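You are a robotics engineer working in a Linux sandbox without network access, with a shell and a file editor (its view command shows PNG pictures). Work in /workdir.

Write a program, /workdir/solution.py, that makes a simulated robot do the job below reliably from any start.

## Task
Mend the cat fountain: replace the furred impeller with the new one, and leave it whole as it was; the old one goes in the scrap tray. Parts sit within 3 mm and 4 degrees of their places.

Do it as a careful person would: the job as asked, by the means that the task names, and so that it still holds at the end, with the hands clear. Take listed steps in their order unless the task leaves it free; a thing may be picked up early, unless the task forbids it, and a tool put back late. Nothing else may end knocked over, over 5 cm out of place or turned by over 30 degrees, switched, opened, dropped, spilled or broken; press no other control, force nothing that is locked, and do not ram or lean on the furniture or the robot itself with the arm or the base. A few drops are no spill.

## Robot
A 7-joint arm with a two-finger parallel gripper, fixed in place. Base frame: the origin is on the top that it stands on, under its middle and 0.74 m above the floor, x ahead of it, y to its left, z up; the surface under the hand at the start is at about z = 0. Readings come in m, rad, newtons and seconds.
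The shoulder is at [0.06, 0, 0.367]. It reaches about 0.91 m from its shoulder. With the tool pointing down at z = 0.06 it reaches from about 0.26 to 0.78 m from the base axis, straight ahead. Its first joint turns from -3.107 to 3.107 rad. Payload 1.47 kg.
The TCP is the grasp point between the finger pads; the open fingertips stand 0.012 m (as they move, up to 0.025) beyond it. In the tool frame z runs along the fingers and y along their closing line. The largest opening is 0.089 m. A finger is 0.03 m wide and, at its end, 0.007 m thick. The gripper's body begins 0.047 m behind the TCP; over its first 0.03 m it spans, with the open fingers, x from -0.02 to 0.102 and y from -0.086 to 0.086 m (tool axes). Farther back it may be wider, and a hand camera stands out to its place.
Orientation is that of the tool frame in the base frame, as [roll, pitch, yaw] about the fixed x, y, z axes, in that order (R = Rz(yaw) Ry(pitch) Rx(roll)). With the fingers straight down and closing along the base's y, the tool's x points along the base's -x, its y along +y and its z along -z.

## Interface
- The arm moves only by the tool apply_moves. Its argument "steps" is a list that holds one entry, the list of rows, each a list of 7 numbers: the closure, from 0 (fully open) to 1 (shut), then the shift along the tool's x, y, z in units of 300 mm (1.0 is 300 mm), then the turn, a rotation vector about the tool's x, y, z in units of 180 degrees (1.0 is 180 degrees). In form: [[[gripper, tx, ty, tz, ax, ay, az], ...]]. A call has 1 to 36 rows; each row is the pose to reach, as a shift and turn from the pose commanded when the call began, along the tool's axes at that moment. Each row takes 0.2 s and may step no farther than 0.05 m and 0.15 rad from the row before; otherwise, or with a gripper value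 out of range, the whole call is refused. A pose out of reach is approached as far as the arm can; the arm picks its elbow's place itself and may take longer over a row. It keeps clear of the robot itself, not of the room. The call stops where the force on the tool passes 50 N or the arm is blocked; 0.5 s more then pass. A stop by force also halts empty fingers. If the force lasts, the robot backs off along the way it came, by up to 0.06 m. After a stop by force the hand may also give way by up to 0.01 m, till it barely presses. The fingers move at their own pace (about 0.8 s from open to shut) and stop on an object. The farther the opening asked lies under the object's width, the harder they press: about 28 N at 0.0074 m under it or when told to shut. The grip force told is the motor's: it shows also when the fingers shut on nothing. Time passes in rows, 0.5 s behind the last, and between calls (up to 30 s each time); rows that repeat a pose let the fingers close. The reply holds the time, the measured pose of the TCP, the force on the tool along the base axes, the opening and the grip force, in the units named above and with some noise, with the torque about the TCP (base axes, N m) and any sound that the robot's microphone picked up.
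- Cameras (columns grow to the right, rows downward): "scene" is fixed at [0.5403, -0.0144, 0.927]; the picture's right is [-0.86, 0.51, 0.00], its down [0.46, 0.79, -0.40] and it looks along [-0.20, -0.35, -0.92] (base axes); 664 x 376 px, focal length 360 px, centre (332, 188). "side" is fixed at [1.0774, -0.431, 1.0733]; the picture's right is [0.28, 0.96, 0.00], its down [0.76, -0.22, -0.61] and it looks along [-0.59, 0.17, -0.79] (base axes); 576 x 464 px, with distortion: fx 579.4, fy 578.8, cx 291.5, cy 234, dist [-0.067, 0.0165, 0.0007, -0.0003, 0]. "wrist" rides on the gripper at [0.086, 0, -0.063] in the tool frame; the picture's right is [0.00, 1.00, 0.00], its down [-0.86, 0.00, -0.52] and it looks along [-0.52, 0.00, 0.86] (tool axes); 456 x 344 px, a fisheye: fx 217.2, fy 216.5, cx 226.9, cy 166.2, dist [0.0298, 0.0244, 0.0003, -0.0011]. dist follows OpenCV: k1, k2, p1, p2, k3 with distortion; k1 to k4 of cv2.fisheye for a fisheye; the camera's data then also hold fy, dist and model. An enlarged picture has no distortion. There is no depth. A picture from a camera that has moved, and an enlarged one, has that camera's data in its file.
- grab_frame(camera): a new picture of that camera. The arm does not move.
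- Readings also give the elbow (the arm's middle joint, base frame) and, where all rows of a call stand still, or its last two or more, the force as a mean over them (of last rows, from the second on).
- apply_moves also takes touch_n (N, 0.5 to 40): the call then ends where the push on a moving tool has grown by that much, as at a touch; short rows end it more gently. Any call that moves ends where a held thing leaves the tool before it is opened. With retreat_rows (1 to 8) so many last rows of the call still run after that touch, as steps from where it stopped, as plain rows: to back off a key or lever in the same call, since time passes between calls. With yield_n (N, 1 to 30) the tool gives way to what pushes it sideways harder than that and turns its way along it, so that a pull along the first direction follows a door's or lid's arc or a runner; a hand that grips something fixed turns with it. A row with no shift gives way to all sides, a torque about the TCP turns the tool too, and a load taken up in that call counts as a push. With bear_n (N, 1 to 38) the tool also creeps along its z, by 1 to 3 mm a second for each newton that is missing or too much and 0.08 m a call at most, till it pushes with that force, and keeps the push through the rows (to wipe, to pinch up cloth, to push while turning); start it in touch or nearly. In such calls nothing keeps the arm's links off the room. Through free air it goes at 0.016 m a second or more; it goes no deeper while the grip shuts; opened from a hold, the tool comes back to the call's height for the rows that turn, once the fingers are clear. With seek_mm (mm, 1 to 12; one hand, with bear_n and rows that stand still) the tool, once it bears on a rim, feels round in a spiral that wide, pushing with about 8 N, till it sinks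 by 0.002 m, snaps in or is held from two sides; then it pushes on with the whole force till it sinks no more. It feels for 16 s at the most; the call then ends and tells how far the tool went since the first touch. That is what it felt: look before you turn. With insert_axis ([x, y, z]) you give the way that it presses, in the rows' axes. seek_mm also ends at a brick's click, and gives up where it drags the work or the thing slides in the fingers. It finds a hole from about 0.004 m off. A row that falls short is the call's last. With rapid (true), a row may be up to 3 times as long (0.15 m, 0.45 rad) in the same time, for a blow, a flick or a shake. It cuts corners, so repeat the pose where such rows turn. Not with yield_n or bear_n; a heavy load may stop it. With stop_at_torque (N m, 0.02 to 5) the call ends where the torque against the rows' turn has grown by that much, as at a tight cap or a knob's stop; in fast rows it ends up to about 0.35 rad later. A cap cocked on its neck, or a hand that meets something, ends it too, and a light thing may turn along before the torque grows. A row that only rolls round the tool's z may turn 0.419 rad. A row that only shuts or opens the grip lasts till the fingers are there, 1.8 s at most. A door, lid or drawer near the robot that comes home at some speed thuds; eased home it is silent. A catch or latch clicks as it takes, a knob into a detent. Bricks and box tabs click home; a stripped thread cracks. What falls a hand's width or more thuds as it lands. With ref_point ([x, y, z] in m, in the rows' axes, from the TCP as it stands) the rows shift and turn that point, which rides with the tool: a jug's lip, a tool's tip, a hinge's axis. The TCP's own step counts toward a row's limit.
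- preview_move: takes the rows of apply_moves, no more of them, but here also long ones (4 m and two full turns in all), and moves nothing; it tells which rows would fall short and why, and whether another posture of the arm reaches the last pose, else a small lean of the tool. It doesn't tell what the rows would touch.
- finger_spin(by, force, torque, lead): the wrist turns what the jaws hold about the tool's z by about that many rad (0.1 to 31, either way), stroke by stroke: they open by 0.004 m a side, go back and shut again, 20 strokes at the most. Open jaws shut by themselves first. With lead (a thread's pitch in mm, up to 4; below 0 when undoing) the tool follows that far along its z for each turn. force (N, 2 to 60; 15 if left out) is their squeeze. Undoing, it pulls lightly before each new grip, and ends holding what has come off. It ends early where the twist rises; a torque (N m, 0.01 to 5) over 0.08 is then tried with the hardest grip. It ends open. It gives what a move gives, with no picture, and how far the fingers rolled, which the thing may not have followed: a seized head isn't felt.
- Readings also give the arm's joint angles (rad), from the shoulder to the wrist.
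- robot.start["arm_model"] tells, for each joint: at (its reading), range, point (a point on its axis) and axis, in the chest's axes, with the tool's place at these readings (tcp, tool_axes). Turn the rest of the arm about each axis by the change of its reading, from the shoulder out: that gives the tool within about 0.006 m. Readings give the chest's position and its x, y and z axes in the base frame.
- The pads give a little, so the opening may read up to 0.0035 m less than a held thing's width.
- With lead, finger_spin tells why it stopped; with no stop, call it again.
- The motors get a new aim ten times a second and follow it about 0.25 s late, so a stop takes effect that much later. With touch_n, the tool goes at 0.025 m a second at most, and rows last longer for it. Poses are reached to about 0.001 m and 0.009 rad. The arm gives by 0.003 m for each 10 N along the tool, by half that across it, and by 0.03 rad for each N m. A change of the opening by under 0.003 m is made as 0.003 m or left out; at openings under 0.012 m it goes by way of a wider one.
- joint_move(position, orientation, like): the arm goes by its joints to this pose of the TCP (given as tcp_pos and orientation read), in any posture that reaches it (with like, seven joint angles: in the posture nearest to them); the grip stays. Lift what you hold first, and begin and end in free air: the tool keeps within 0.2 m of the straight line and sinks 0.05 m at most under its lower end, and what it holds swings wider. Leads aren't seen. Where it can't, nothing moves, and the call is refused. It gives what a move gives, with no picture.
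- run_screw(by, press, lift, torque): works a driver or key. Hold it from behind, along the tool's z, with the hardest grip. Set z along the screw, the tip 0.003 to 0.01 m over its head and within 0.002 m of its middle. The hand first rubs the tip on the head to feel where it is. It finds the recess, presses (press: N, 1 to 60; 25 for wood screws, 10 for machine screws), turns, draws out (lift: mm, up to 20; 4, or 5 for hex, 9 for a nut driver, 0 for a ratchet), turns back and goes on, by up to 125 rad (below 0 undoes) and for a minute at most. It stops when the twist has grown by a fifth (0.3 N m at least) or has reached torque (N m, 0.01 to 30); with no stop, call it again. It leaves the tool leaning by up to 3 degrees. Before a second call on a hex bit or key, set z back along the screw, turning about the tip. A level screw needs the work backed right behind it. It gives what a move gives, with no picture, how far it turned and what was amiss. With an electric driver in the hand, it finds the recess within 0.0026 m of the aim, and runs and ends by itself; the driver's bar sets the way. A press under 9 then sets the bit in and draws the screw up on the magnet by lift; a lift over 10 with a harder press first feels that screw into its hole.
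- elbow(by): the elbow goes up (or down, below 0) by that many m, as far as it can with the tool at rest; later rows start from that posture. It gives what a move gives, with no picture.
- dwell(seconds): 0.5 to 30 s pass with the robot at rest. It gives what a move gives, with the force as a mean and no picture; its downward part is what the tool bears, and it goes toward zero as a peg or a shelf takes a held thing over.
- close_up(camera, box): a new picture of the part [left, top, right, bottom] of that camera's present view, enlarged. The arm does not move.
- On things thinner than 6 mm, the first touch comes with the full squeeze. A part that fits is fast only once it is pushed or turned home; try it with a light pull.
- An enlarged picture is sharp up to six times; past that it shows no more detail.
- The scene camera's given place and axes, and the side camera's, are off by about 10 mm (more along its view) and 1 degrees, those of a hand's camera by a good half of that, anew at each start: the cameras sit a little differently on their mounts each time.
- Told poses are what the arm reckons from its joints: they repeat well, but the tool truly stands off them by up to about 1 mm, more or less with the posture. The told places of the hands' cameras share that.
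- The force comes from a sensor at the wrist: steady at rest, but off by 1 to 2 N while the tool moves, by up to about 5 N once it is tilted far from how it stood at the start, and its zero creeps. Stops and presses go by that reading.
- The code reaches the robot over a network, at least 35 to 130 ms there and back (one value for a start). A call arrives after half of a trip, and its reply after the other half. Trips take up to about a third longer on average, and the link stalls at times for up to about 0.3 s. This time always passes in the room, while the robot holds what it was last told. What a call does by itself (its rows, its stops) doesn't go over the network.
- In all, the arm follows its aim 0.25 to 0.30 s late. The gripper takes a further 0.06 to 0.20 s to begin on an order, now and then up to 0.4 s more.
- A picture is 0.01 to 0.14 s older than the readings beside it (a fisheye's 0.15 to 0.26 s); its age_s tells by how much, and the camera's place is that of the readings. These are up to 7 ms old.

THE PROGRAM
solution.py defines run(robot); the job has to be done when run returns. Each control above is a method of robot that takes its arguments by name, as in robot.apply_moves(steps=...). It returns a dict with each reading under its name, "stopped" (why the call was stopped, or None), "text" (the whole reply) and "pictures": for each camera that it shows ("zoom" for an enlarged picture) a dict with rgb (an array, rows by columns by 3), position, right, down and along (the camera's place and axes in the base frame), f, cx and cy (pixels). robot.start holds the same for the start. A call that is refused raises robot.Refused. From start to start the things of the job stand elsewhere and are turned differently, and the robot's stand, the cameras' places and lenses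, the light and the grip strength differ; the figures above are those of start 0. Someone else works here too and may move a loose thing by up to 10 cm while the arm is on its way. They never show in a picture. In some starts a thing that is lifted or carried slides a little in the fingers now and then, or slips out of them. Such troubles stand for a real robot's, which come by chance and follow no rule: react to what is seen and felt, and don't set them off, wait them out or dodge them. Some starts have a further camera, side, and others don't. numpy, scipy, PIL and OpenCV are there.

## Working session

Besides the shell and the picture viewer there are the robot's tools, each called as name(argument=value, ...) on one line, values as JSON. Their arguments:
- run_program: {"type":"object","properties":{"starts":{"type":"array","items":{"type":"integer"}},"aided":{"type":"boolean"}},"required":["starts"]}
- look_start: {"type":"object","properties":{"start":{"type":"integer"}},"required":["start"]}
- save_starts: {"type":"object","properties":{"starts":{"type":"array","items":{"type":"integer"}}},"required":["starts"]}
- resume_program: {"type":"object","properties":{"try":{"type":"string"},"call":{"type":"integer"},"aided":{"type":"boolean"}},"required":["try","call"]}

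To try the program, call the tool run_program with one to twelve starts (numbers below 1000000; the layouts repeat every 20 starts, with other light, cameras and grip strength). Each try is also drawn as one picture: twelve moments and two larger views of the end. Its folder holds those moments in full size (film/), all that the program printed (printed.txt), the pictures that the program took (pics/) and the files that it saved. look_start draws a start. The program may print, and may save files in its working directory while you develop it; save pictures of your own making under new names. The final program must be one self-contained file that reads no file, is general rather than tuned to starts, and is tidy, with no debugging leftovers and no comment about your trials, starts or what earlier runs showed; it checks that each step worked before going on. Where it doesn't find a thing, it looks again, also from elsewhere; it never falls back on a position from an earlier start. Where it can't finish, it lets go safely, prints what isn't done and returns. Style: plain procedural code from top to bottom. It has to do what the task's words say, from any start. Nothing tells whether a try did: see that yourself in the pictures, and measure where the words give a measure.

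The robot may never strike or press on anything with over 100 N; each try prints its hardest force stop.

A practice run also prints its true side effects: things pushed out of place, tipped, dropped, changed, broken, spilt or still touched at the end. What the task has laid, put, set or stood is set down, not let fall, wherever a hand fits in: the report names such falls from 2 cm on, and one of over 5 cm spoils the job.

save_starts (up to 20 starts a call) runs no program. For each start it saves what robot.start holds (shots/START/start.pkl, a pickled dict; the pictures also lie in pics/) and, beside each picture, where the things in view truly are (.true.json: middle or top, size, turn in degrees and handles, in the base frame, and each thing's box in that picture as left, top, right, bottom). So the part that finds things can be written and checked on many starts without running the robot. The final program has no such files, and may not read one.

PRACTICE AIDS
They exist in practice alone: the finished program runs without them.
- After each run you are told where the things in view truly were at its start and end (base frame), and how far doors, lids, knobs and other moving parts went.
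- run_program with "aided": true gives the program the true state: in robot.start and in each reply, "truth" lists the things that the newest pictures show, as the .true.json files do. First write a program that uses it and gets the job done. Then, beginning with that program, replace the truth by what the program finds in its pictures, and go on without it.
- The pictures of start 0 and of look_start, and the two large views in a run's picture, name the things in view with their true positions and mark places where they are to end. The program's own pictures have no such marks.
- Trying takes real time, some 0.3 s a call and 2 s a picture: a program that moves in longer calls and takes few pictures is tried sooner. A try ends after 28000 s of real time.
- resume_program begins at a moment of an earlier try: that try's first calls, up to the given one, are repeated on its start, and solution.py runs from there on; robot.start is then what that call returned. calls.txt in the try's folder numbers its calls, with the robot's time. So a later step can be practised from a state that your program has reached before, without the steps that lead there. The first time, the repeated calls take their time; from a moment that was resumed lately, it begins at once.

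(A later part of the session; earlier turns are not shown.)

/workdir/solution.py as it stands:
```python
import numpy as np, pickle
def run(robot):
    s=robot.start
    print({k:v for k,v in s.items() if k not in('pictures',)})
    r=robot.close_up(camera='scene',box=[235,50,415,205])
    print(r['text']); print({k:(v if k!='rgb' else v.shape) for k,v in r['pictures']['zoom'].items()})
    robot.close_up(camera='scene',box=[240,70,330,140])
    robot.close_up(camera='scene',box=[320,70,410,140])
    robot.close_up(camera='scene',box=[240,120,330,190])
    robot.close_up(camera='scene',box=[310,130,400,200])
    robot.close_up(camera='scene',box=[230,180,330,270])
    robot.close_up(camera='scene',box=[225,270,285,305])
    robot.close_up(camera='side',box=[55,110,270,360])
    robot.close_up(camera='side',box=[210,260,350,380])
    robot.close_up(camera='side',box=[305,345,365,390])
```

View /workdir/v1.png

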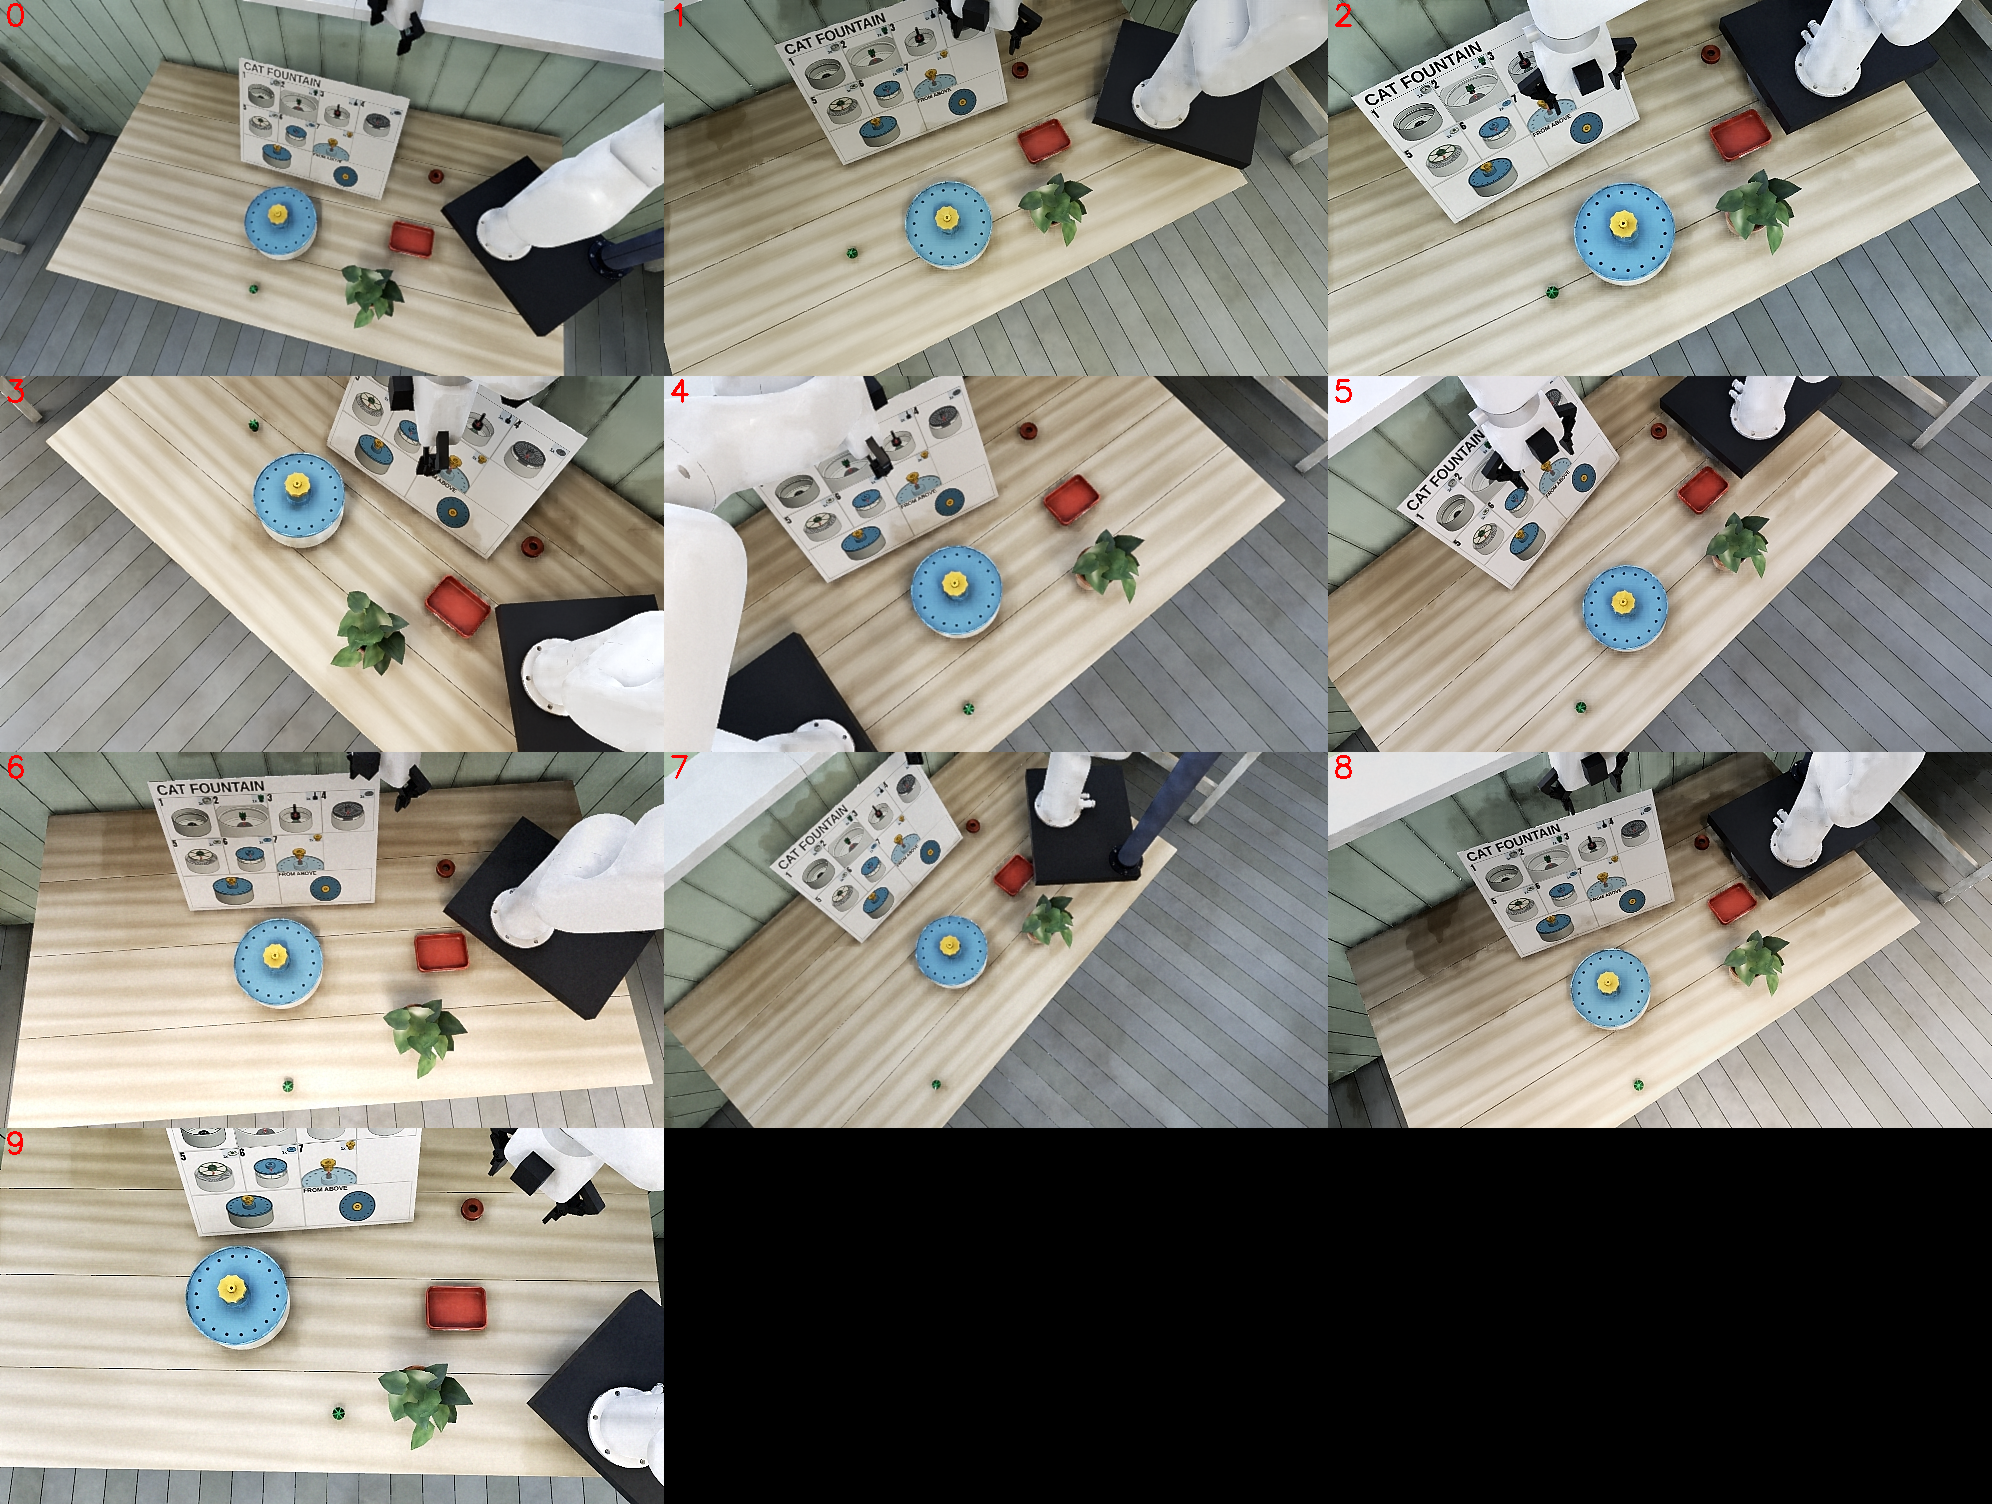

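View /workdir/v2.png

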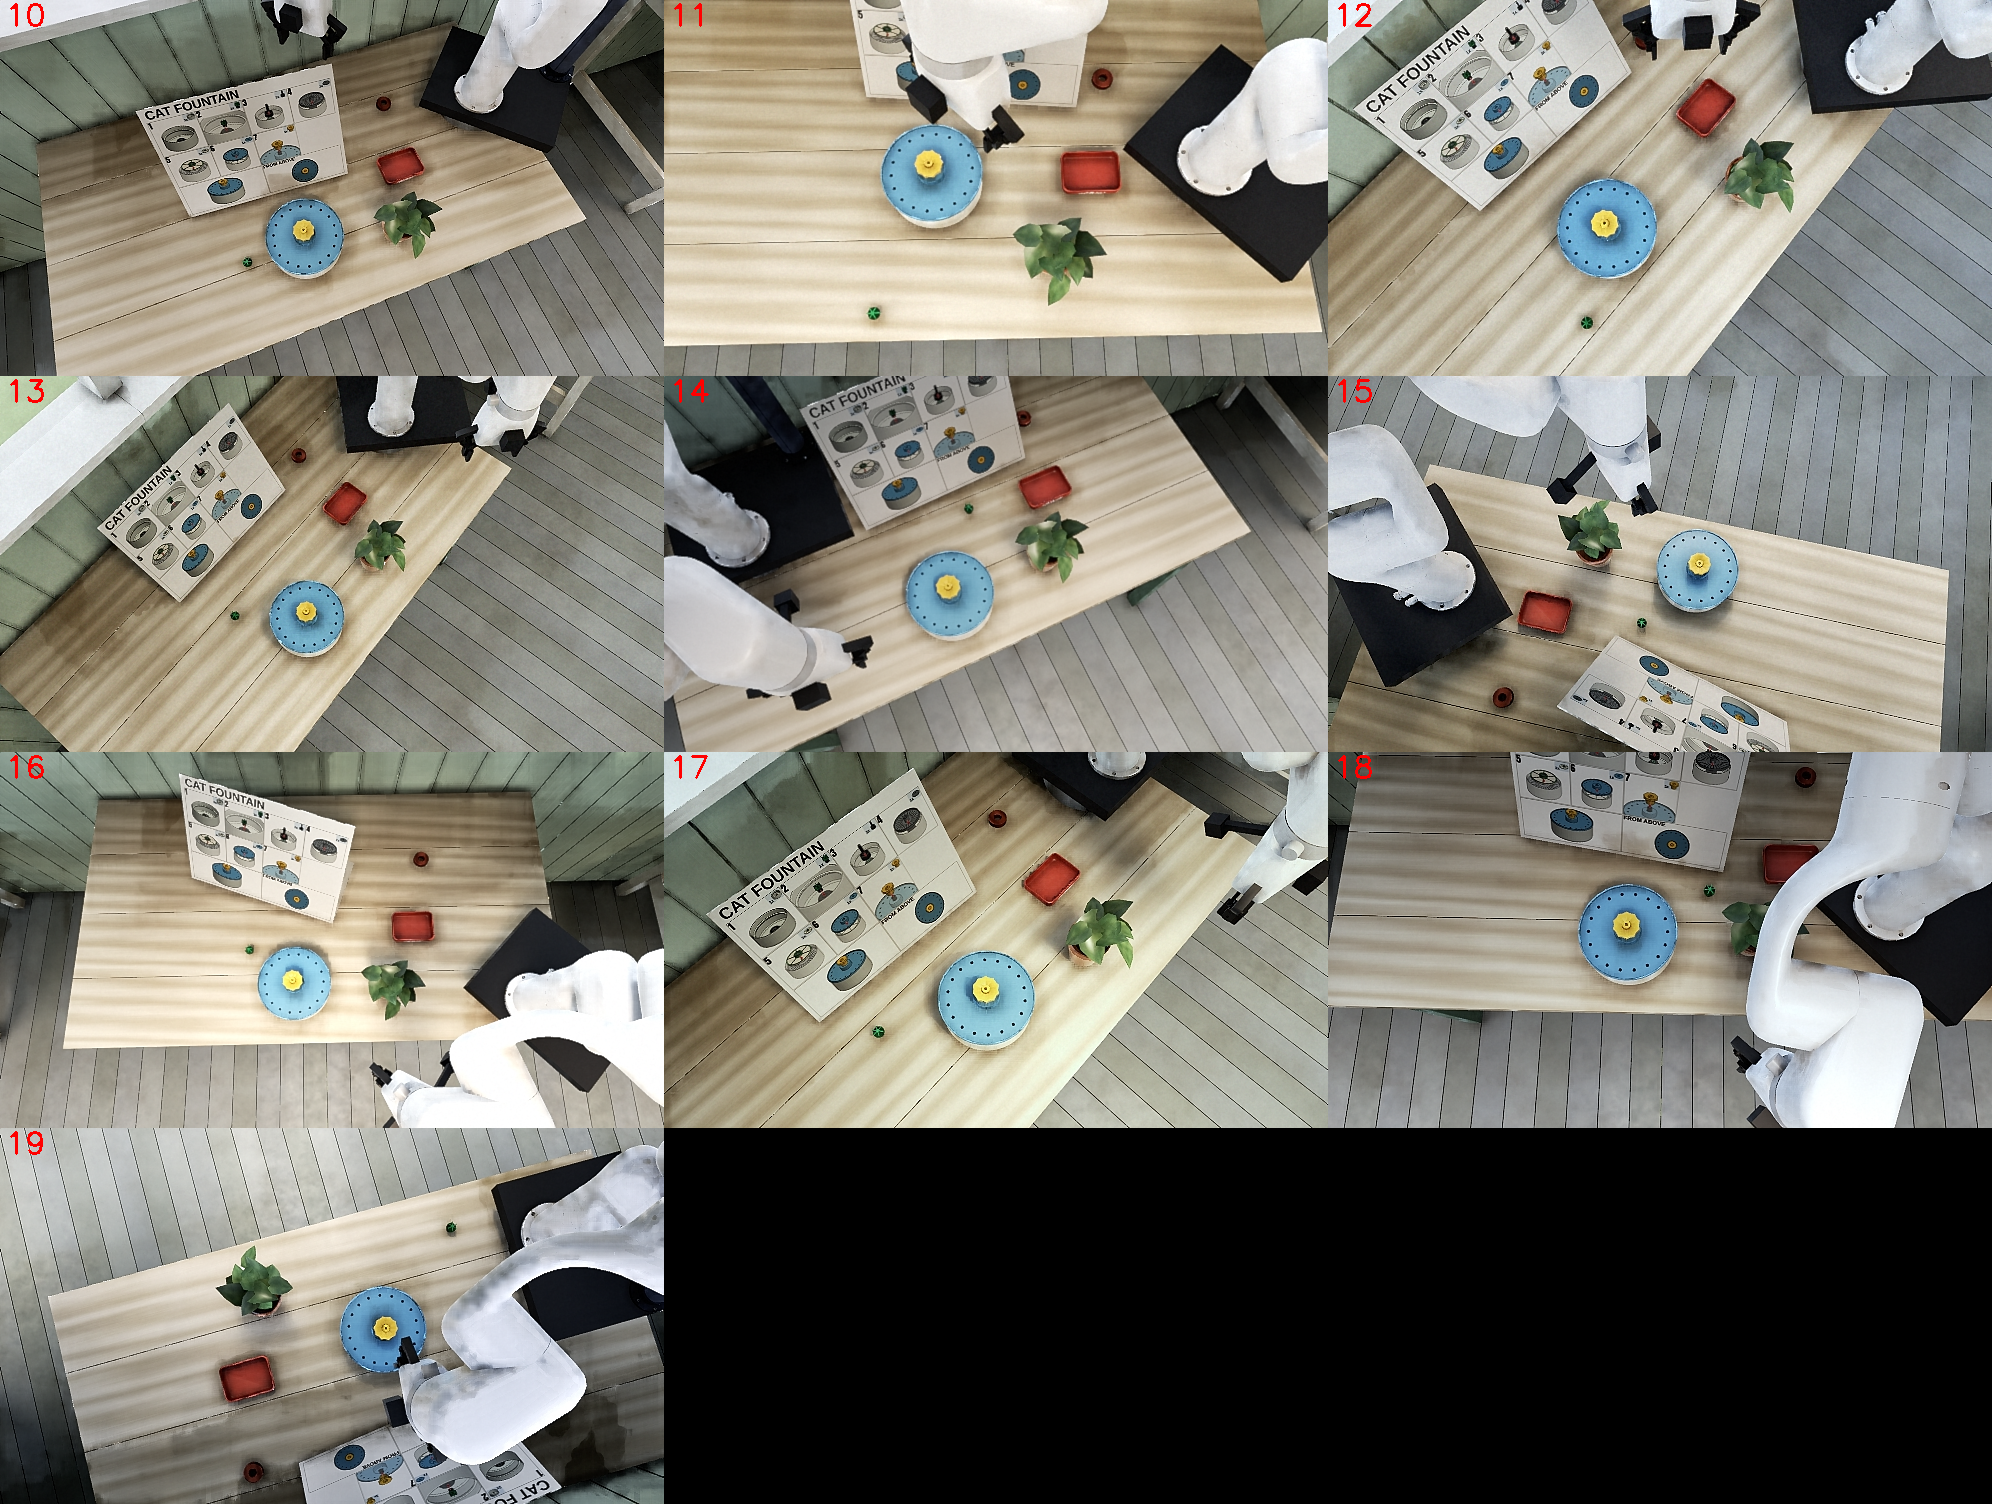

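```bash
cd /workdir; cat > truth.py <<'E'
import json,os,pickle,numpy as np
def truth(i):
    T={}
    for c in ('scene','side','wrist'):
        f=f'/workdir/shots/{i}/pics/000_{c}.true.json'
        if os.path.exists(f):
            for t in json.load(open(f))['things']: T[t['name']]=t
    return T
def start(i): return pickle.load(open(f'/workdir/shots/{i}/start.pkl','rb'))
E
python3 -c "
from truth import *
for i in range(20):
    T=truth(i); s=start(i)
    g=lambda n: (T[n].get('centre',T[n].get('top')) if n in T else None)
    b=g('fountain basin');n=g('new impeller');t=g('scrap tray inside')
    print(i,'bas',b,'r%.2f'%np.hypot(b[0]-.06,b[1]),'imp',n[:2],'r%.2f'%np.hypot(n[0]-.06,n[1]),'tray',t[:2],'r%.2f'%np.hypot(t[0]-.06,t[1]),T['scrap tray inside']['yaw'],'tcp',s['tcp_pos'],s['orientation'],s['chest position'], s['arm_model']['point'][0])
print(set(n for i in range(20) for n in truth(i)))
for i in range(20):
    s=start(i); w=s['pictures']['wrist']; print(i,s['joint angles'],list(s['pictures']), w['f'],w.get('model'),w['rgb'].shape, s['pictures']['side']['position'])
"
```

```text
0 bas [0.496, -0.318, 0.036] r0.54 imp [0.636, -0.213] r0.61 tray [0.226, -0.113] r0.20 -45.0 tcp [0.1222, -0.4464, 0.3771] [3.141, 0.0, 3.141] [0.0001, 0.0, 0.367] [0.06, 0.0, 0.0]
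1 bas [0.462, -0.353, 0.036] r0.53 imp [0.581, -0.535] r0.75 tray [0.191, -0.219] r0.26 -45.0 tcp [0.1989, -0.3623, 0.3509] [3.14, 0.002, -3.141] [-0.0, -0.0001, 0.367] [0.06, 0.0, 0.0]
2 bas [0.173, -0.491, 0.036] r0.50 imp [0.204, -0.655] r0.67 tray [0.08, -0.19] r0.19 -90.0 tcp [0.0099, -0.468, 0.2944] [3.141, 0.0, -3.141] [-0.0, 0.0001, 0.3672] [0.06, 0.0, 0.0]
3 bas [0.485, -0.378, 0.036] r0.57 imp [0.58, -0.579] r0.78 tray [0.191, -0.148] r0.20 -45.0 tcp [0.299, -0.3045, 0.3845] [-3.141, -0.003, 3.141] [-0.0001, 0.0001, 0.3672] [0.06, 0.0, 0.0]
4 bas [0.428, 0.099, 0.036] r0.38 imp [0.307, -0.094] r0.26 tray [0.76, 0.12] r0.71 -180.0 tcp [0.4329, 0.3129, 0.3153] [-3.141, 0.0, 3.141] [-0.0002, -0.0001, 0.3672] [0.06, 0.0, 0.0]
5 bas [0.175, -0.526, 0.036] r0.54 imp [0.258, -0.734] r0.76 tray [0.08, -0.19] r0.19 -90.0 tcp [-0.0392, -0.4801, 0.3366] [3.142, 0.0, -3.14] [0.0001, 0.0, 0.367] [0.06, 0.0, 0.0]
6 bas [0.443, -0.317, 0.036] r0.50 imp [0.613, -0.142] r0.57 tray [0.191, -0.078] r0.15 -45.0 tcp [0.1356, -0.3301, 0.3113] [3.142, -0.002, -3.14] [-0.0001, 0.0001, 0.3669] [0.06, 0.0, 0.0]
7 bas [0.363, 0.381, 0.036] r0.49 imp [0.414, 0.701] r0.79 tray [0.184, 0.156] r0.20 45.0 tcp [0.3969, 0.0146, 0.3681] [3.141, -0.002, 3.14] [-0.0, 0.0, 0.3671] [0.06, 0.0, 0.0]
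8 bas [0.121, -0.569, 0.036] r0.57 imp [0.333, -0.626] r0.68 tray [0.08, -0.19] r0.19 -90.0 tcp [-0.1381, -0.4213, 0.3553] [3.141, 0.0, -3.142] [0.0001, -0.0001, 0.367] [0.06, 0.0, 0.0]
9 bas [0.363, -0.611, 0.036] r0.68 imp [0.377, -0.339] r0.46 tray [0.085, -0.325] r0.33 -45.0 tcp [-0.0064, -0.3724, 0.3116] [3.141, 0.0, -3.14] [-0.0001, 0.0001, 0.3669] [0.06, 0.0, 0.0]
10 bas [0.588, -0.251, 0.036] r0.58 imp [0.691, -0.357] r0.72 tray [0.297, -0.113] r0.26 -45.0 tcp [0.2848, -0.3786, 0.3299] [-3.141, 0.0, 3.141] [0.0001, 0.0, 0.3669] [0.06, 0.0, 0.0]
11 bas [0.408, -0.346, 0.036] r0.49 imp [0.651, -0.251] r0.64 tray [0.191, -0.148] r0.20 -45.0 tcp [0.3769, -0.2684, 0.3847] [-3.141, 0.0, -3.141] [0.0001, 0.0, 0.367] [0.06, 0.0, 0.0]
12 bas [0.325, -0.539, 0.036] r0.60 imp [0.49, -0.592] r0.73 tray [0.085, -0.325] r0.33 -45.0 tcp [0.124, -0.3869, 0.3422] [3.14, 0.0, -3.141] [0.0001, 0.0002, 0.3669] [0.06, 0.0, 0.0]
13 bas [0.582, -0.282, 0.036] r0.59 imp [0.545, -0.465] r0.67 tray [0.262, -0.148] r0.25 -45.0 tcp [0.3645, 0.1258, 0.393] [-3.142, 0.0, -3.14] [-0.0, 0.0001, 0.367] [0.06, 0.0, 0.0]
14 bas [0.343, 0.352, 0.036] r0.45 imp [0.156, 0.472] r0.48 tray [0.18, 0.66] r0.67 -90.0 tcp [0.4417, 0.1364, 0.2913] [-3.14, 0.0, 3.141] [0.0001, 0.0002, 0.367] [0.06, 0.0, 0.0]
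15 bas [0.527, -0.262, 0.036] r0.54 imp [0.362, -0.289] r0.42 tray [0.191, -0.148] r0.20 -45.0 tcp [0.4442, -0.1332, 0.377] [-3.14, 0.002, 3.14] [0.0, -0.0001, 0.367] [0.06, 0.0, 0.0]
16 bas [0.417, -0.438, 0.036] r0.57 imp [0.436, -0.596] r0.70 tray [0.085, -0.325] r0.33 -45.0 tcp [0.436, -0.1191, 0.3143] [3.138, 0.002, -3.142] [-0.0, 0.0001, 0.367] [0.06, 0.0, 0.0]
17 bas [0.22, -0.593, 0.036] r0.61 imp [0.103, -0.774] r0.78 tray [0.13, -0.29] r0.30 -90.0 tcp [0.4452, -0.2528, 0.2973] [3.142, 0.0, 3.142] [0.0001, 0.0003, 0.367] [0.06, 0.0, 0.0]
18 bas [0.424, -0.294, 0.036] r0.47 imp [0.243, -0.257] r0.32 tray [0.085, -0.184] r0.19 -45.0 tcp [0.4608, 0.0429, 0.2935] [3.141, 0.0, 3.141] [0.0001, -0.0001, 0.3672] [0.06, 0.0, 0.0]
19 bas [0.448, 0.097, 0.036] r0.40 imp [0.227, -0.084] r0.19 tray [0.76, 0.12] r0.71 180.0 tcp [0.4653, 0.2066, 0.3352] [-3.14, 0.002, 3.14] [-0.0001, -0.0, 0.3671] [0.06, 0.0, 0.0]
{'scrap tray inside', 'cedar ring', 'drinking dish', 'scrap tray', 'flower spout', 'new impeller', 'fountain basin', 'cat fountain leaflet', 'jade cutting'}
0 [-1.464, -0.091, 0.031, 1.997, 0.003, 1.234, 1.705] ['scene', 'wrist', 'side'] 217.2 fisheye (344, 456, 3) [ 1.0774 -0.431   1.0733]
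1 [-1.292, -0.29, 0.079, 2.267, 0.026, 1.162, 1.915] ['scene', 'wrist', 'side'] 217.2 fisheye (344, 456, 3) [ 1.4336 -0.4352  1.357 ]
2 [-1.658, 0.038, -0.019, 2.094, 0.0, 1.011, 1.464] ['scene', 'wrist', 'side'] 217.2 fisheye (344, 456, 3) [0.4917 0.1177 0.7141]
3 [-1.004, -0.307, 0.087, 2.187, 0.024, 1.264, 2.215] ['scene', 'wrist', 'side'] 217.2 fisheye (344, 456, 3) [ 1.0428 -0.4555  0.7452]
4 [0.585, 0.068, 0.117, 1.995, -0.01, 1.079, -2.436] ['scene', 'wrist', 'side'] 217.2 fisheye (344, 456, 3) [ 1.0353 -0.3349  0.6627]
5 [-1.745, 0.061, -0.03, 1.941, 0.002, 1.138, 1.365] ['scene', 'wrist', 'side'] 217.2 fisheye (344, 456, 3) [ 0.9996 -1.0593  1.3414]
6 [-1.452, -0.433, 0.098, 2.503, 0.045, 1.07, 1.756] ['scene', 'wrist', 'side'] 217.2 fisheye (344, 456, 3) [0.2296 0.7574 0.757 ]
7 [1.325, -0.946, -0.902, 2.318, -0.689, 1.545, -2.428] ['scene', 'wrist', 'side'] 217.2 fisheye (344, 456, 3) [-0.3261  0.296   0.6897]
8 [-2.016, -0.03, 0.005, 1.995, 0.0, 1.178, 1.131] ['scene', 'wrist', 'side'] 217.2 fisheye (344, 456, 3) [0.4849 0.1167 0.6642]
9 [-1.854, -0.29, 0.099, 2.384, 0.033, 1.047, 1.365] ['scene', 'wrist', 'side'] 217.2 fisheye (344, 456, 3) [ 1.2026 -0.7475  0.7721]
10 [-1.082, -0.096, 0.045, 2.14, 0.005, 1.098, 2.103] ['scene', 'wrist', 'side'] 217.2 fisheye (344, 456, 3) [0.5499 0.4457 0.6114]
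11 [-0.812, -0.213, 0.099, 2.1, 0.023, 1.255, 2.421] ['scene', 'wrist', 'side'] 217.2 fisheye (344, 456, 3) [0.2882 1.0121 1.0961]
12 [-1.487, -0.267, 0.073, 2.274, 0.023, 1.136, 1.716] ['scene', 'wrist', 'side'] 217.2 fisheye (344, 456, 3) [0.3035 0.156  0.6536]
13 [1.11, -0.623, -0.552, 2.316, -0.316, 1.384, -2.435] ['scene', 'wrist', 'side'] 217.2 fisheye (344, 456, 3) [ 1.0766 -0.4571  0.6982]
14 [1.639, -0.497, -1.182, 2.306, -0.52, 1.1, -2.382] ['scene', 'wrist', 'side'] 217.2 fisheye (344, 456, 3) [0.7449 1.3001 0.8647]
15 [-1.815, -0.799, 1.101, 2.098, 0.696, 1.497, 2.211] ['scene', 'wrist', 'side'] 217.2 fisheye (344, 456, 3) [ 1.0745 -0.601   1.1319]
16 [-0.853, -0.272, 0.51, 2.325, 0.155, 1.059, 2.707] ['scene', 'wrist', 'side'] 217.2 fisheye (344, 456, 3) [ 1.3366 -0.8322  0.7617]
17 [-0.567, 0.002, -0.014, 2.126, 0.0, 1.014, 2.56] ['scene', 'wrist', 'side'] 217.2 fisheye (344, 456, 3) [0.2455 0.1382 0.6807]
18 [1.485, -0.632, -1.218, 2.297, -0.644, 1.178, -2.519] ['scene', 'wrist', 'side'] 217.2 fisheye (344, 456, 3) [ 1.2556 -0.5812  0.8844]
19 [0.349, -0.054, 0.122, 2.079, 0.005, 1.117, -2.674] ['scene', 'wrist', 'side'] 217.2 fisheye (344, 456, 3) [ 1.0987 -0.2736  0.636 ]
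```

```bash
cd /workdir; cat > lib0.py <<'E'
import numpy as np, pickle, cv2, time
from scipy.spatial.transform import Rotation as Rot
S={}
def down(psi):
    x=np.array([np.cos(psi),np.sin(psi),0]);z=np.array([0,0,-1.]);return np.column_stack([x,np.cross(z,x),z])
def init(robot,grip=0.0):
    s=robot.start
    S.update(robot=robot,p=np.array(s['tcp_pos']),R=Rot.from_euler('xyz',s['orientation']).as_matrix(),g=grip,last=s,n=0,log=[])
def show(tag,r):
    print(tag,'t',r['t'],'p',r['tcp_pos'],'o',r['orientation'],'F',r['ft_force'],'T',r['wrist_torque'],'w',r['grip_width'],r['finger_force'],'q',r['joint angles'],'stop',r['stopped'],[l for l in r['text'].split('\n') if l.split(':')[0] not in ('t','tcp_pos','orientation','ft_force','wrist_torque','grip_width','finger_force','joint angles','elbow','chest position','chest axes')])
def go(p=None,R=None,g=None,step=0.04,hold=0,tag='go',**kw):
    p0,R0=S['p'],S['R']
    p=p0 if p is None else np.array(p,float); R=R0 if R is None else R
    if g is not None:S['g']=g
    rv=Rot.from_matrix(R0.T@R).as_rotvec()
    n=max(1,int(np.ceil(max(np.linalg.norm(p-p0)/step,np.linalg.norm(rv)/0.14))))
    poses=[(p0+(p-p0)*k/n,R0@Rot.from_rotvec(rv*k/n).as_matrix()) for k in range(1,n+1)]
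    poses+=[poses[-1]]*hold
    for i in range(0,len(poses),36):
        rows=[[S['g'],*(S['R'].T@(a-S['p'])/0.3),*(Rot.from_matrix(S['R'].T@b).as_rotvec()/np.pi)] for a,b in poses[i:i+36]]
        r=S['robot'].apply_moves(steps=[[[float(v) for v in w] for w in rows]],**kw)
        S['p'],S['R']=poses[i:i+36][-1]
        S['last']=r; show(tag,r)
        if r['stopped']:
            S['p']=np.array(r['tcp_pos']); break
    return r
def tr(r=None):
    r=r or S['last']
    return {t['name']:t for t in r.get('truth',[])}
def ptr(r=None):
    for n,t in tr(r).items(): print('    ',t)
def look(cam='wrist'):
    return S['robot'].grab_frame(camera=cam)
def zoom(box,cam='wrist'):
    return S['robot'].close_up(camera=cam,box=box)
def lookat(campos,target,up=(0,0,1)):
    al=np.array(target,float)-campos; al/=np.linalg.norm(al)
    rt=np.cross(al,up); rt/=np.linalg.norm(rt); dn=np.cross(al,rt)
    C=np.column_stack([rt,dn,al]); Ct=np.array([[0,1,0],[-.8551,0,-.5184],[-.5184,0,.8551]]).T
    R=C@Ct.T; R=Rot.from_matrix(R).as_matrix()
    return np.array(campos)-R@np.array([.086,0,-.063]),R
def wd(w): return float(np.clip(1-w/0.0887,0,1))
E
cat > e.py <<'E'
def run(robot):
    init(robot); T=tr(); c=np.array(T['fountain basin']['centre'])
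    t0=time.time()
    psi=np.radians(48)
    go([0.3,-0.35,0.40],down(np.radians(90)))
    print(list(S['last'].keys()), list(S['last']['pictures']), time.time()-t0)
    L=np.array(T['cat fountain leaflet']['centre'])
    n=np.array([np.cos(psi-0.1),np.sin(psi-0.1),0])
    p,R=lookat(L+n*0.24+[0,0,0.22],L+[0,0,0.0]); print(p,R)
    go(p,R)
    r=look(); print(list(r['pictures']))
    for b in ([100,70,230,170],[220,70,350,170],[100,140,230,240],[220,140,350,240]): 
        z=zoom(b); print({k:(v if k!='rgb' else v.shape) for k,v in z['pictures']['zoom'].items()})
    go([c[0],c[1],0.25],down(psi))
    for g in (0.1,0.25,0.5,0.75,0.9,1.0,0):
        go(g=g,tag='g%.2f'%g)
    look()
    ptr()
E
cat lib0.py e.py > solution.py
```

```text
(no output)
```

run_program(starts=[0], aided=true)

```text
start 0: the program ran to its end; ended at 20 s after 16 calls; force stops 0; side effects: none; picture: runs/003_start0/film.png
truly, at the start (base frame, m): fountain basin middle [0.496, -0.318, 0.036], turned 74.0 degrees; new impeller middle [0.636, -0.213, 0.014], turned 44.0 degrees; drinking dish middle [0.496, -0.318, 0.079], turned 74.0 degrees; flower spout middle [0.496, -0.318, 0.108], turned 74.0 degrees; scrap tray inside top [0.226, -0.113, 0.004], turned -45.0 degrees; cat fountain leaflet middle [0.297, -0.47, 0.133], turned 132.0 degrees; cedar ring middle [0.057, -0.226, 0.008], turned -136.0 degrees
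truly, at the end (base frame, m): fountain basin middle [0.496, -0.318, 0.036], turned 74.0 degrees; new impeller middle [0.636, -0.213, 0.014], turned 44.0 degrees; drinking dish middle [0.496, -0.318, 0.079], turned 74.0 degrees; flower spout middle [0.496, -0.318, 0.108], turned 74.0 degrees; scrap tray inside top [0.226, -0.113, 0.004], turned -45.0 degrees; cat fountain leaflet middle [0.297, -0.47, 0.133], turned 132.0 degrees; jade cutting middle [0.41, -0.043, 0.094], turned -27.0 degrees; scrap tray middle [0.226, -0.113, 0.011], turned 135.0 degrees
[-2.224, -0.95, 2.358] F [-1.5, 2.0, 1.5] T [-0.04, -0.28, 0.34] w 0.045 0.1 q [-3.056, -1.536, 1.672, 0.857, 0.356, 2.08, 2.367] stop None ['mean force: [-1.5, 2.01, 1.49]', "joints allow a turn about the tool's z of: [0.698, -5.411]"]
g0.75 t 16.2 p [0.4555, -0.3315, 0.2546] o [-2.224, -0.95, 2.358] F [-1.5, 2.1, 1.5] T [-0.05, -0.28, 0.35] w 0.022 0.1 q [-3.056, -1.536, 1.672, 0.857, 0.356, 2.08, 2.367] stop None ['mean force: [-1.5, 2.01, 1.51]', "joints allow a turn about the tool's z of: [0.698, -5.411]"]
g0.90 t 17.5 p [0.4555, -0.3315, 0.2546] o [-2.224, -0.95, 2.358] F [-1.5, 2.1, 1.5] T [-0.05, -0.27, 0.35] w 0.0081 0.1 q [-3.056, -1.536, 1.672, 0.857, 0.356, 2.08, 2.367] stop None ['mean force: [-1.53, 2.01, 1.51]', "joints allow a turn about the tool's z of: [0.698, -5.411]"]
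g1.00 t 18.5 p [0.4555, -0.3315, 0.2546] o [-2.224, -0.95, 2.358] F [-1.5, 2.0, 1.5] T [-0.04, -0.28, 0.34] w 0.0 21.9 q [-3.056, -1.536, 1.672, 0.857, 0.356, 2.08, 2.367] stop None ['mean force: [-1.52, 2.01, 1.49]', "joints allow a turn about the tool's z of: [0.698, -5.411]"]
g0.00 t 20.1 p [0.4555, -0.3315, 0.2546] o [-2.224, -0.95, 2.358] F [-1.5, 2.1, 1.4] T [-0.04, -0.27, 0.35] w 0.0887 0.1 q [-3.056, -1.536, 1.672, 0.857, 0.356, 2.08, 2.367] stop None ['mean force: [-1.49, 2.01, 1.49]', "joints allow a turn about the tool's z of: [0.698, -5.411]"]
     {'name': 'fountain basin', 'centre': [0.496, -0.318, 0.036], 'size': [0.176, 0.176, 0.072], 'yaw': 74.0, 'tilt': 0, 'foot_top_z': [0.0, 0.072]}
     {'name': 'new impeller', 'centre': [0.636, -0.213, 0.014], 'size': [0.022, 0.022, 0.027], 'yaw': 44.0, 'tilt': 0, 'foot_top_z': [0.0, 0.027]}
     {'name': 'drinking dish', 'centre': [0.496, -0.318, 0.079], 'size': [0.18, 0.18, 0.026], 'yaw': 74.0, 'tilt': 0, 'foot_top_z': [0.066, 0.092]}
     {'name': 'flower spout', 'centre': [0.496, -0.318, 0.108], 'size': [0.047, 0.047, 0.031], 'yaw': 74.0, 'tilt': 0, 'foot_top_z': [0.092, 0.123]}
     {'name': 'scrap tray inside', 'top': [0.226, -0.113, 0.004], 'size': [0.1, 0.07], 'yaw': -45.0}
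     {'name': 'cat fountain leaflet', 'centre': [0.297, -0.47, 0.133], 'size': [0.42, 0.193, 0.265], 'yaw': 132.0, 'tilt': 0, 'foot_top_z': [0.0, 0.265]}
     {'name': 'jade cutting', 'centre': [0.41, -0.043, 0.094], 'size': [0.125, 0.128, 0.189], 'yaw': -27.0, 'tilt': 0, 'foot_top_z': [0.0, 0.189]}
     {'name': 'scrap tray', 'centre': [0.226, -0.113, 0.011], 'size': [0.11, 0.08, 0.022], 'yaw': 135.0, 'tilt': 0, 'foot_top_z': [0.0, 0.022]}
```

```bash
cd /workdir; cut -c1-600 runs/003_start0/printed.txt | head -30; ls runs/003_start0/pics; cat runs/003_start0/calls.txt
```

```text
go t 3.9 p [0.2991, -0.3498, 0.4009] o [3.141, -0.003, 1.571] F [0.1, -0.1, 0.1] T [0.01, 0.0, 0.0] w 0.0887 0.0 q [-2.642, -0.927, 1.119, 1.958, 0.806, 1.67, 3.061] stop None ["joints allow a turn about the tool's z of: [0.175, -6.283]"]
['stopped', 'text', 't', 'tcp_pos', 'orientation', 'ft_force', 'wrist_torque', 'grip_width', 'finger_force', 'joint angles', 'elbow', "joints allow a turn about the tool's z of", 'chest position', 'chest axes', 'truth', 'pictures'] [] 1.9421844482421875
[ 0.44132998 -0.33880596  0.25633483] [[-1.44797369e-01 -6.72630602e-01 -7.25673339e-01]
 [-1.31618893e-01  7.39978427e-01 -6.59627466e-01]
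 [ 9.80668236e-01 -1.11022302e-16 -1.95677825e-01]]
go t 8.2 p [0.4405, -0.3383, 0.2564] o [3.123, -1.379, -2.382] F [-1.9, 1.4, 1.0] T [0.07, -0.16, 0.36] w 0.0887 0.1 q [-2.583, -1.281, 1.93, 1.665, -0.152, 1.344, 1.908] stop None ["joints allow a turn about the tool's z of: [1.571, -5.236]"]
['wrist']
{'position': array([ 0.4742, -0.3084,  0.3523]), 'right': array([-0.6737,  0.739 ,  0.0013]), 'down': array([ 0.4963,  0.4537, -0.7403]), 'along': array([-0.5476, -0.4981, -0.6724]), 'f': 641.1, 'cx': 445.9, 'cy': 391.3, 'age_s': 0.219, 'rgb': (456, 456, 3)}
{'position': array([ 0.4741, -0.3084,  0.3524]), 'right': array([-0.6735,  0.7392,  0.0008]), 'down': array([ 0.4968,  0.4534, -0.74  ]), 'along': array([-0.5474, -0.498 , -0.6726]), 'f': 647.9, 'cx': 21.6, 'cy': 391.7, 'age_s': 0.209, 'rgb': (456, 456, 3)}
{'position': array([ 0.474 , -0.3084,  0.3524]), 'right': array([-6.733e-01,  7.394e-01,  5.000e-04]), 'down': array([ 0.4972,  0.4532, -0.7399]), 'along': array([-0.5472, -0.4979, -0.6728]), 'f': 659.7, 'cx': 446.0, 'cy': 142.2, 'age_s': 0.222, 'rgb': (456, 456, 3)}
{'position': array([ 0.4739, -0.3085,  0.3525]), 'right': array([-6.731e-01,  7.396e-01,  2.000e-04]), 'down': array([ 0.4976,  0.4531, -0.7397]), 'along': array([-0.5472, -0.4978, -0.6729]), 'f': 665.7, 'cx': 21.8, 'cy': 142.2, 'age_s': 0.212, 'rgb': (456, 456, 3)}
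go t 11.5 p [0.4555, -0.3313, 0.2546] o [-2.224, -0.951, 2.358] F [-1.5, 1.9, 1.5] T [-0.04, -0.29, 0.32] w 0.0887 0.1 q [-3.056, -1.534, 1.672, 0.857, 0.356, 2.08, 2.367] stop None ['out of reach, approached as far as the arm can: row 7 (row 7: joint 1 at its end (1 is at the shoulder); short by 0.002 m and 0.14 rad)', "joints allow a turn about the tool's z of: [0.698, -5.411]"]
g0.10 t 12.5 p [0.4556, -0.3316, 0.2537] o [-2.224, -0.95, 2.358] F [-1.4, 1.9, 1.7] T [-0.03, -0.31, 0.33] w 0.08 0.2 q [-3.056, -1.536, 1.672, 0.857, 0.358, 2.079, 2.368] stop None ['mean force: [-1.4, 1.9, 1.62]', "joints allow a turn about the tool's z of: [0.698, -5.411]"]
g0.25 t 13.7 p [0.4555, -0.3316, 0.2546] o [-2.224, -0.95, 2.358] F [-1.6, 2.0, 1.5] T [-0.04, -0.28, 0.35] w 0.0667 0.1 q [-3.056, -1.536, 1.672, 0.857, 0.356, 2.08, 2.367] stop None ['mean force: [-1.48, 1.99, 1.55]', "joints allow a turn about the tool's z of: [0.698, -5.411]"]
g0.50 t 15.0 p [0.4555, -0.3315, 0.2546] o [-2.224, -0.95, 2.358] F [-1.5, 2.0, 1.5] T [-0.04, -0.28, 0.34] w 0.045 0.1 q [-3.056, -1.536, 1.672, 0.857, 0.356, 2.08, 2.367] stop None ['mean force: [-1.5, 2.01, 1.49]', "joints allow a turn about the tool's z of: [0.698, -5.411]"]
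g0.75 t 16.2 p [0.4555, -0.3315, 0.2546] o [-2.224, -0.95, 2.358] F [-1.5, 2.1, 1.5] T [-0.05, -0.28, 0.35] w 0.022 0.1 q [-3.056, -1.536, 1.672, 0.857, 0.356, 2.08, 2.367] stop None ['mean force: [-1.5, 2.01, 1.51]', "joints allow a turn about the tool's z of: [0.698, -5.411]"]
g0.90 t 17.5 p [0.4555, -0.3315, 0.2546] o [-2.224, -0.95, 2.358] F [-1.5, 2.1, 1.5] T [-0.05, -0.27, 0.35] w 0.0081 0.1 q [-3.056, -1.536, 1.672, 0.857, 0.356, 2.08, 2.367] stop None ['mean force: [-1.53, 2.01, 1.51]', "joints allow a turn about the tool's z of: [0.698, -5.411]"]
g1.00 t 18.5 p [0.4555, -0.3315, 0.2546] o [-2.224, -0.95, 2.358] F [-1.5, 2.0, 1.5] T [-0.04, -0.28, 0.34] w 0.0 21.9 q [-3.056, -1.536, 1.672, 0.857, 0.356, 2.08, 2.367] stop None ['mean force: [-1.52, 2.01, 1.49]', "joints allow a turn about the tool's z of: [0.698, -5.411]"]
g0.00 t 20.1 p [0.4555, -0.3315, 0.2546] o [-2.224, -0.95, 2.358] F [-1.5, 2.1, 1.4] T [-0.04, -0.27, 0.35] w 0.0887 0.1 q [-3.056, -1.536, 1.672, 0.857, 0.356, 2.08, 2.367] stop None ['mean force: [-1.49, 2.01, 1.49]', "joints allow a turn about the tool's z of: [0.698, -5.411]"]
     {'name': 'fountain basin', 'centre': [0.496, -0.318, 0.036], 'size': [0.176, 0.176, 0.072], 'yaw': 74.0, 'tilt': 0, 'foot_top_z': [0.0, 0.072]}
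     {'name': 'new impeller', 'centre': [0.636, -0.213, 0.014], 'size': [0.022, 0.022, 0.027], 'yaw': 44.0, 'tilt': 0, 'foot_top_z': [0.0, 0.027]}
     {'name': 'drinking dish', 'centre': [0.496, -0.318, 0.079], 'size': [0.18, 0.18, 0.026], 'yaw': 74.0, 'tilt': 0, 'foot_top_z': [0.066, 0.092]}
     {'name': 'flower spout', 'centre': [0.496, -0.318, 0.108], 'size': [0.047, 0.047, 0.031], 'yaw': 74.0, 'tilt': 0, 'foot_top_z': [0.092, 0.123]}
     {'name': 'scrap tray inside', 'top': [0.226, -0.113, 0.004], 'size': [0.1, 0.07], 'yaw': -45.0}
     {'name': 'cat fountain leaflet', 'centre': [0.297, -0.47, 0.133], 'size': [0.42, 0.193, 0.265], 'yaw': 132.0, 'tilt': 0, 'foot_top_z': [0.0, 0.265]}
     {'name': 'jade cutting', 'centre': [0.41, -0.043, 0.094], 'size': [0.125, 0.128, 0.189], 'yaw': -27.0, 'tilt': 0, 'foot_top_z': [0.0, 0.189]}
     {'name': 'scrap tray', 'centre': [0.226, -0.113, 0.011], 'size': [0.11, 0.08, 0.022], 'yaw': 135.0, 'tilt': 0, 'foot_top_z': [0.0, 0.022]}
000_scene.json
000_scene.png
000_side.json
000_side.png
000_wrist.json
000_wrist.png
004_wrist.json
004_wrist.png
005_zoom.json
005_zoom.png
006_zoom.json
006_zoom.png
007_zoom.json
007_zoom.png
008_zoom.json
008_zoom.png
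019_wrist.json
019_wrist.png
1 3.9 s apply_moves
2 8.2 s apply_moves
3 8.2 s grab_frame
4 8.3 s close_up
5 8.4 s close_up
6 8.5 s close_up
7 8.6 s close_up
8 11.5 s apply_moves
9 12.5 s apply_moves
10 13.7 s apply_moves
11 15.0 s apply_moves
12 16.2 s apply_moves
13 17.5 s apply_moves
14 18.5 s apply_moves
15 20.1 s apply_moves
16 20.2 s grab_frame
```

View /workdir/runs/003_start0/film.png

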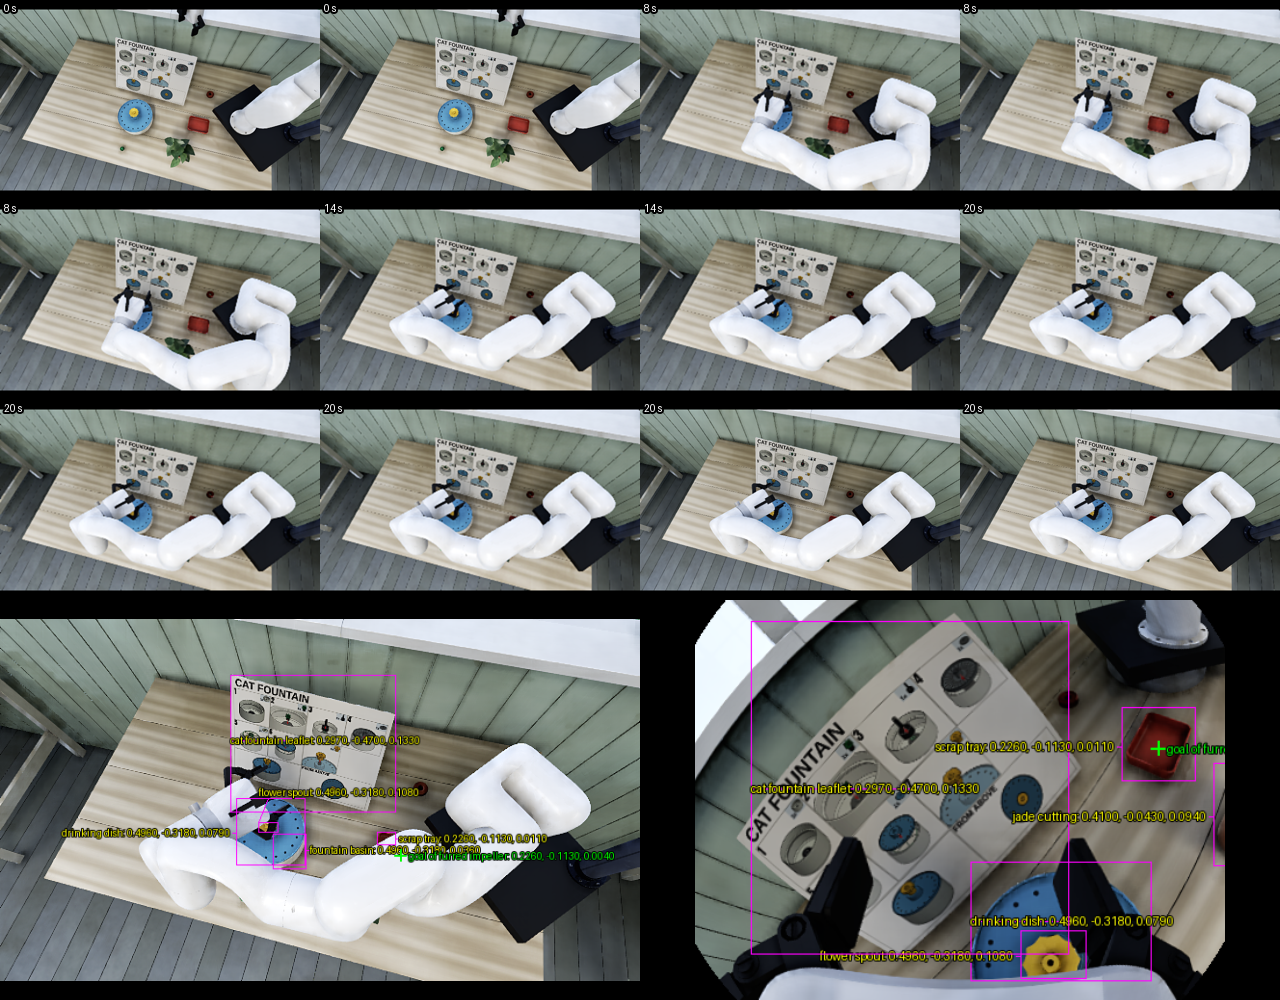

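```bash
cd /workdir; cat > mont.py <<'E'
import sys,cv2,numpy as np
def mont(files,out,cols=3,h=456,labels=None):
    ims=[]
    for k,f in enumerate(files):
        a=cv2.imread(f) if isinstance(f,str) else f
        a=cv2.resize(a,(int(a.shape[1]*h/a.shape[0]),h),interpolation=cv2.INTER_CUBIC if h>a.shape[0] else cv2.INTER_AREA)
        lab=labels[k] if labels else (f.split('/')[-1][:-4] if isinstance(f,str) else str(k))
        cv2.putText(a,lab,(3,14),0,.5,(0,0,255),1); ims.append(a)
    rows=[np.hstack(ims[k:k+cols]) for k in range(0,len(ims),cols)]
    W=max(r.shape[1] for r in rows)
    cv2.imwrite(out,np.vstack([np.pad(r,((0,0),(0,W-r.shape[1]),(0,0))) for r in rows]))
if __name__=='__main__':
    mont(sys.argv[4:],sys.argv[1],int(sys.argv[2]),int(sys.argv[3]))
E
python3 mont.py v1.png 2 700 runs/003_start0/pics/00[5-8]_zoom.png
```

```text
(no output)
```

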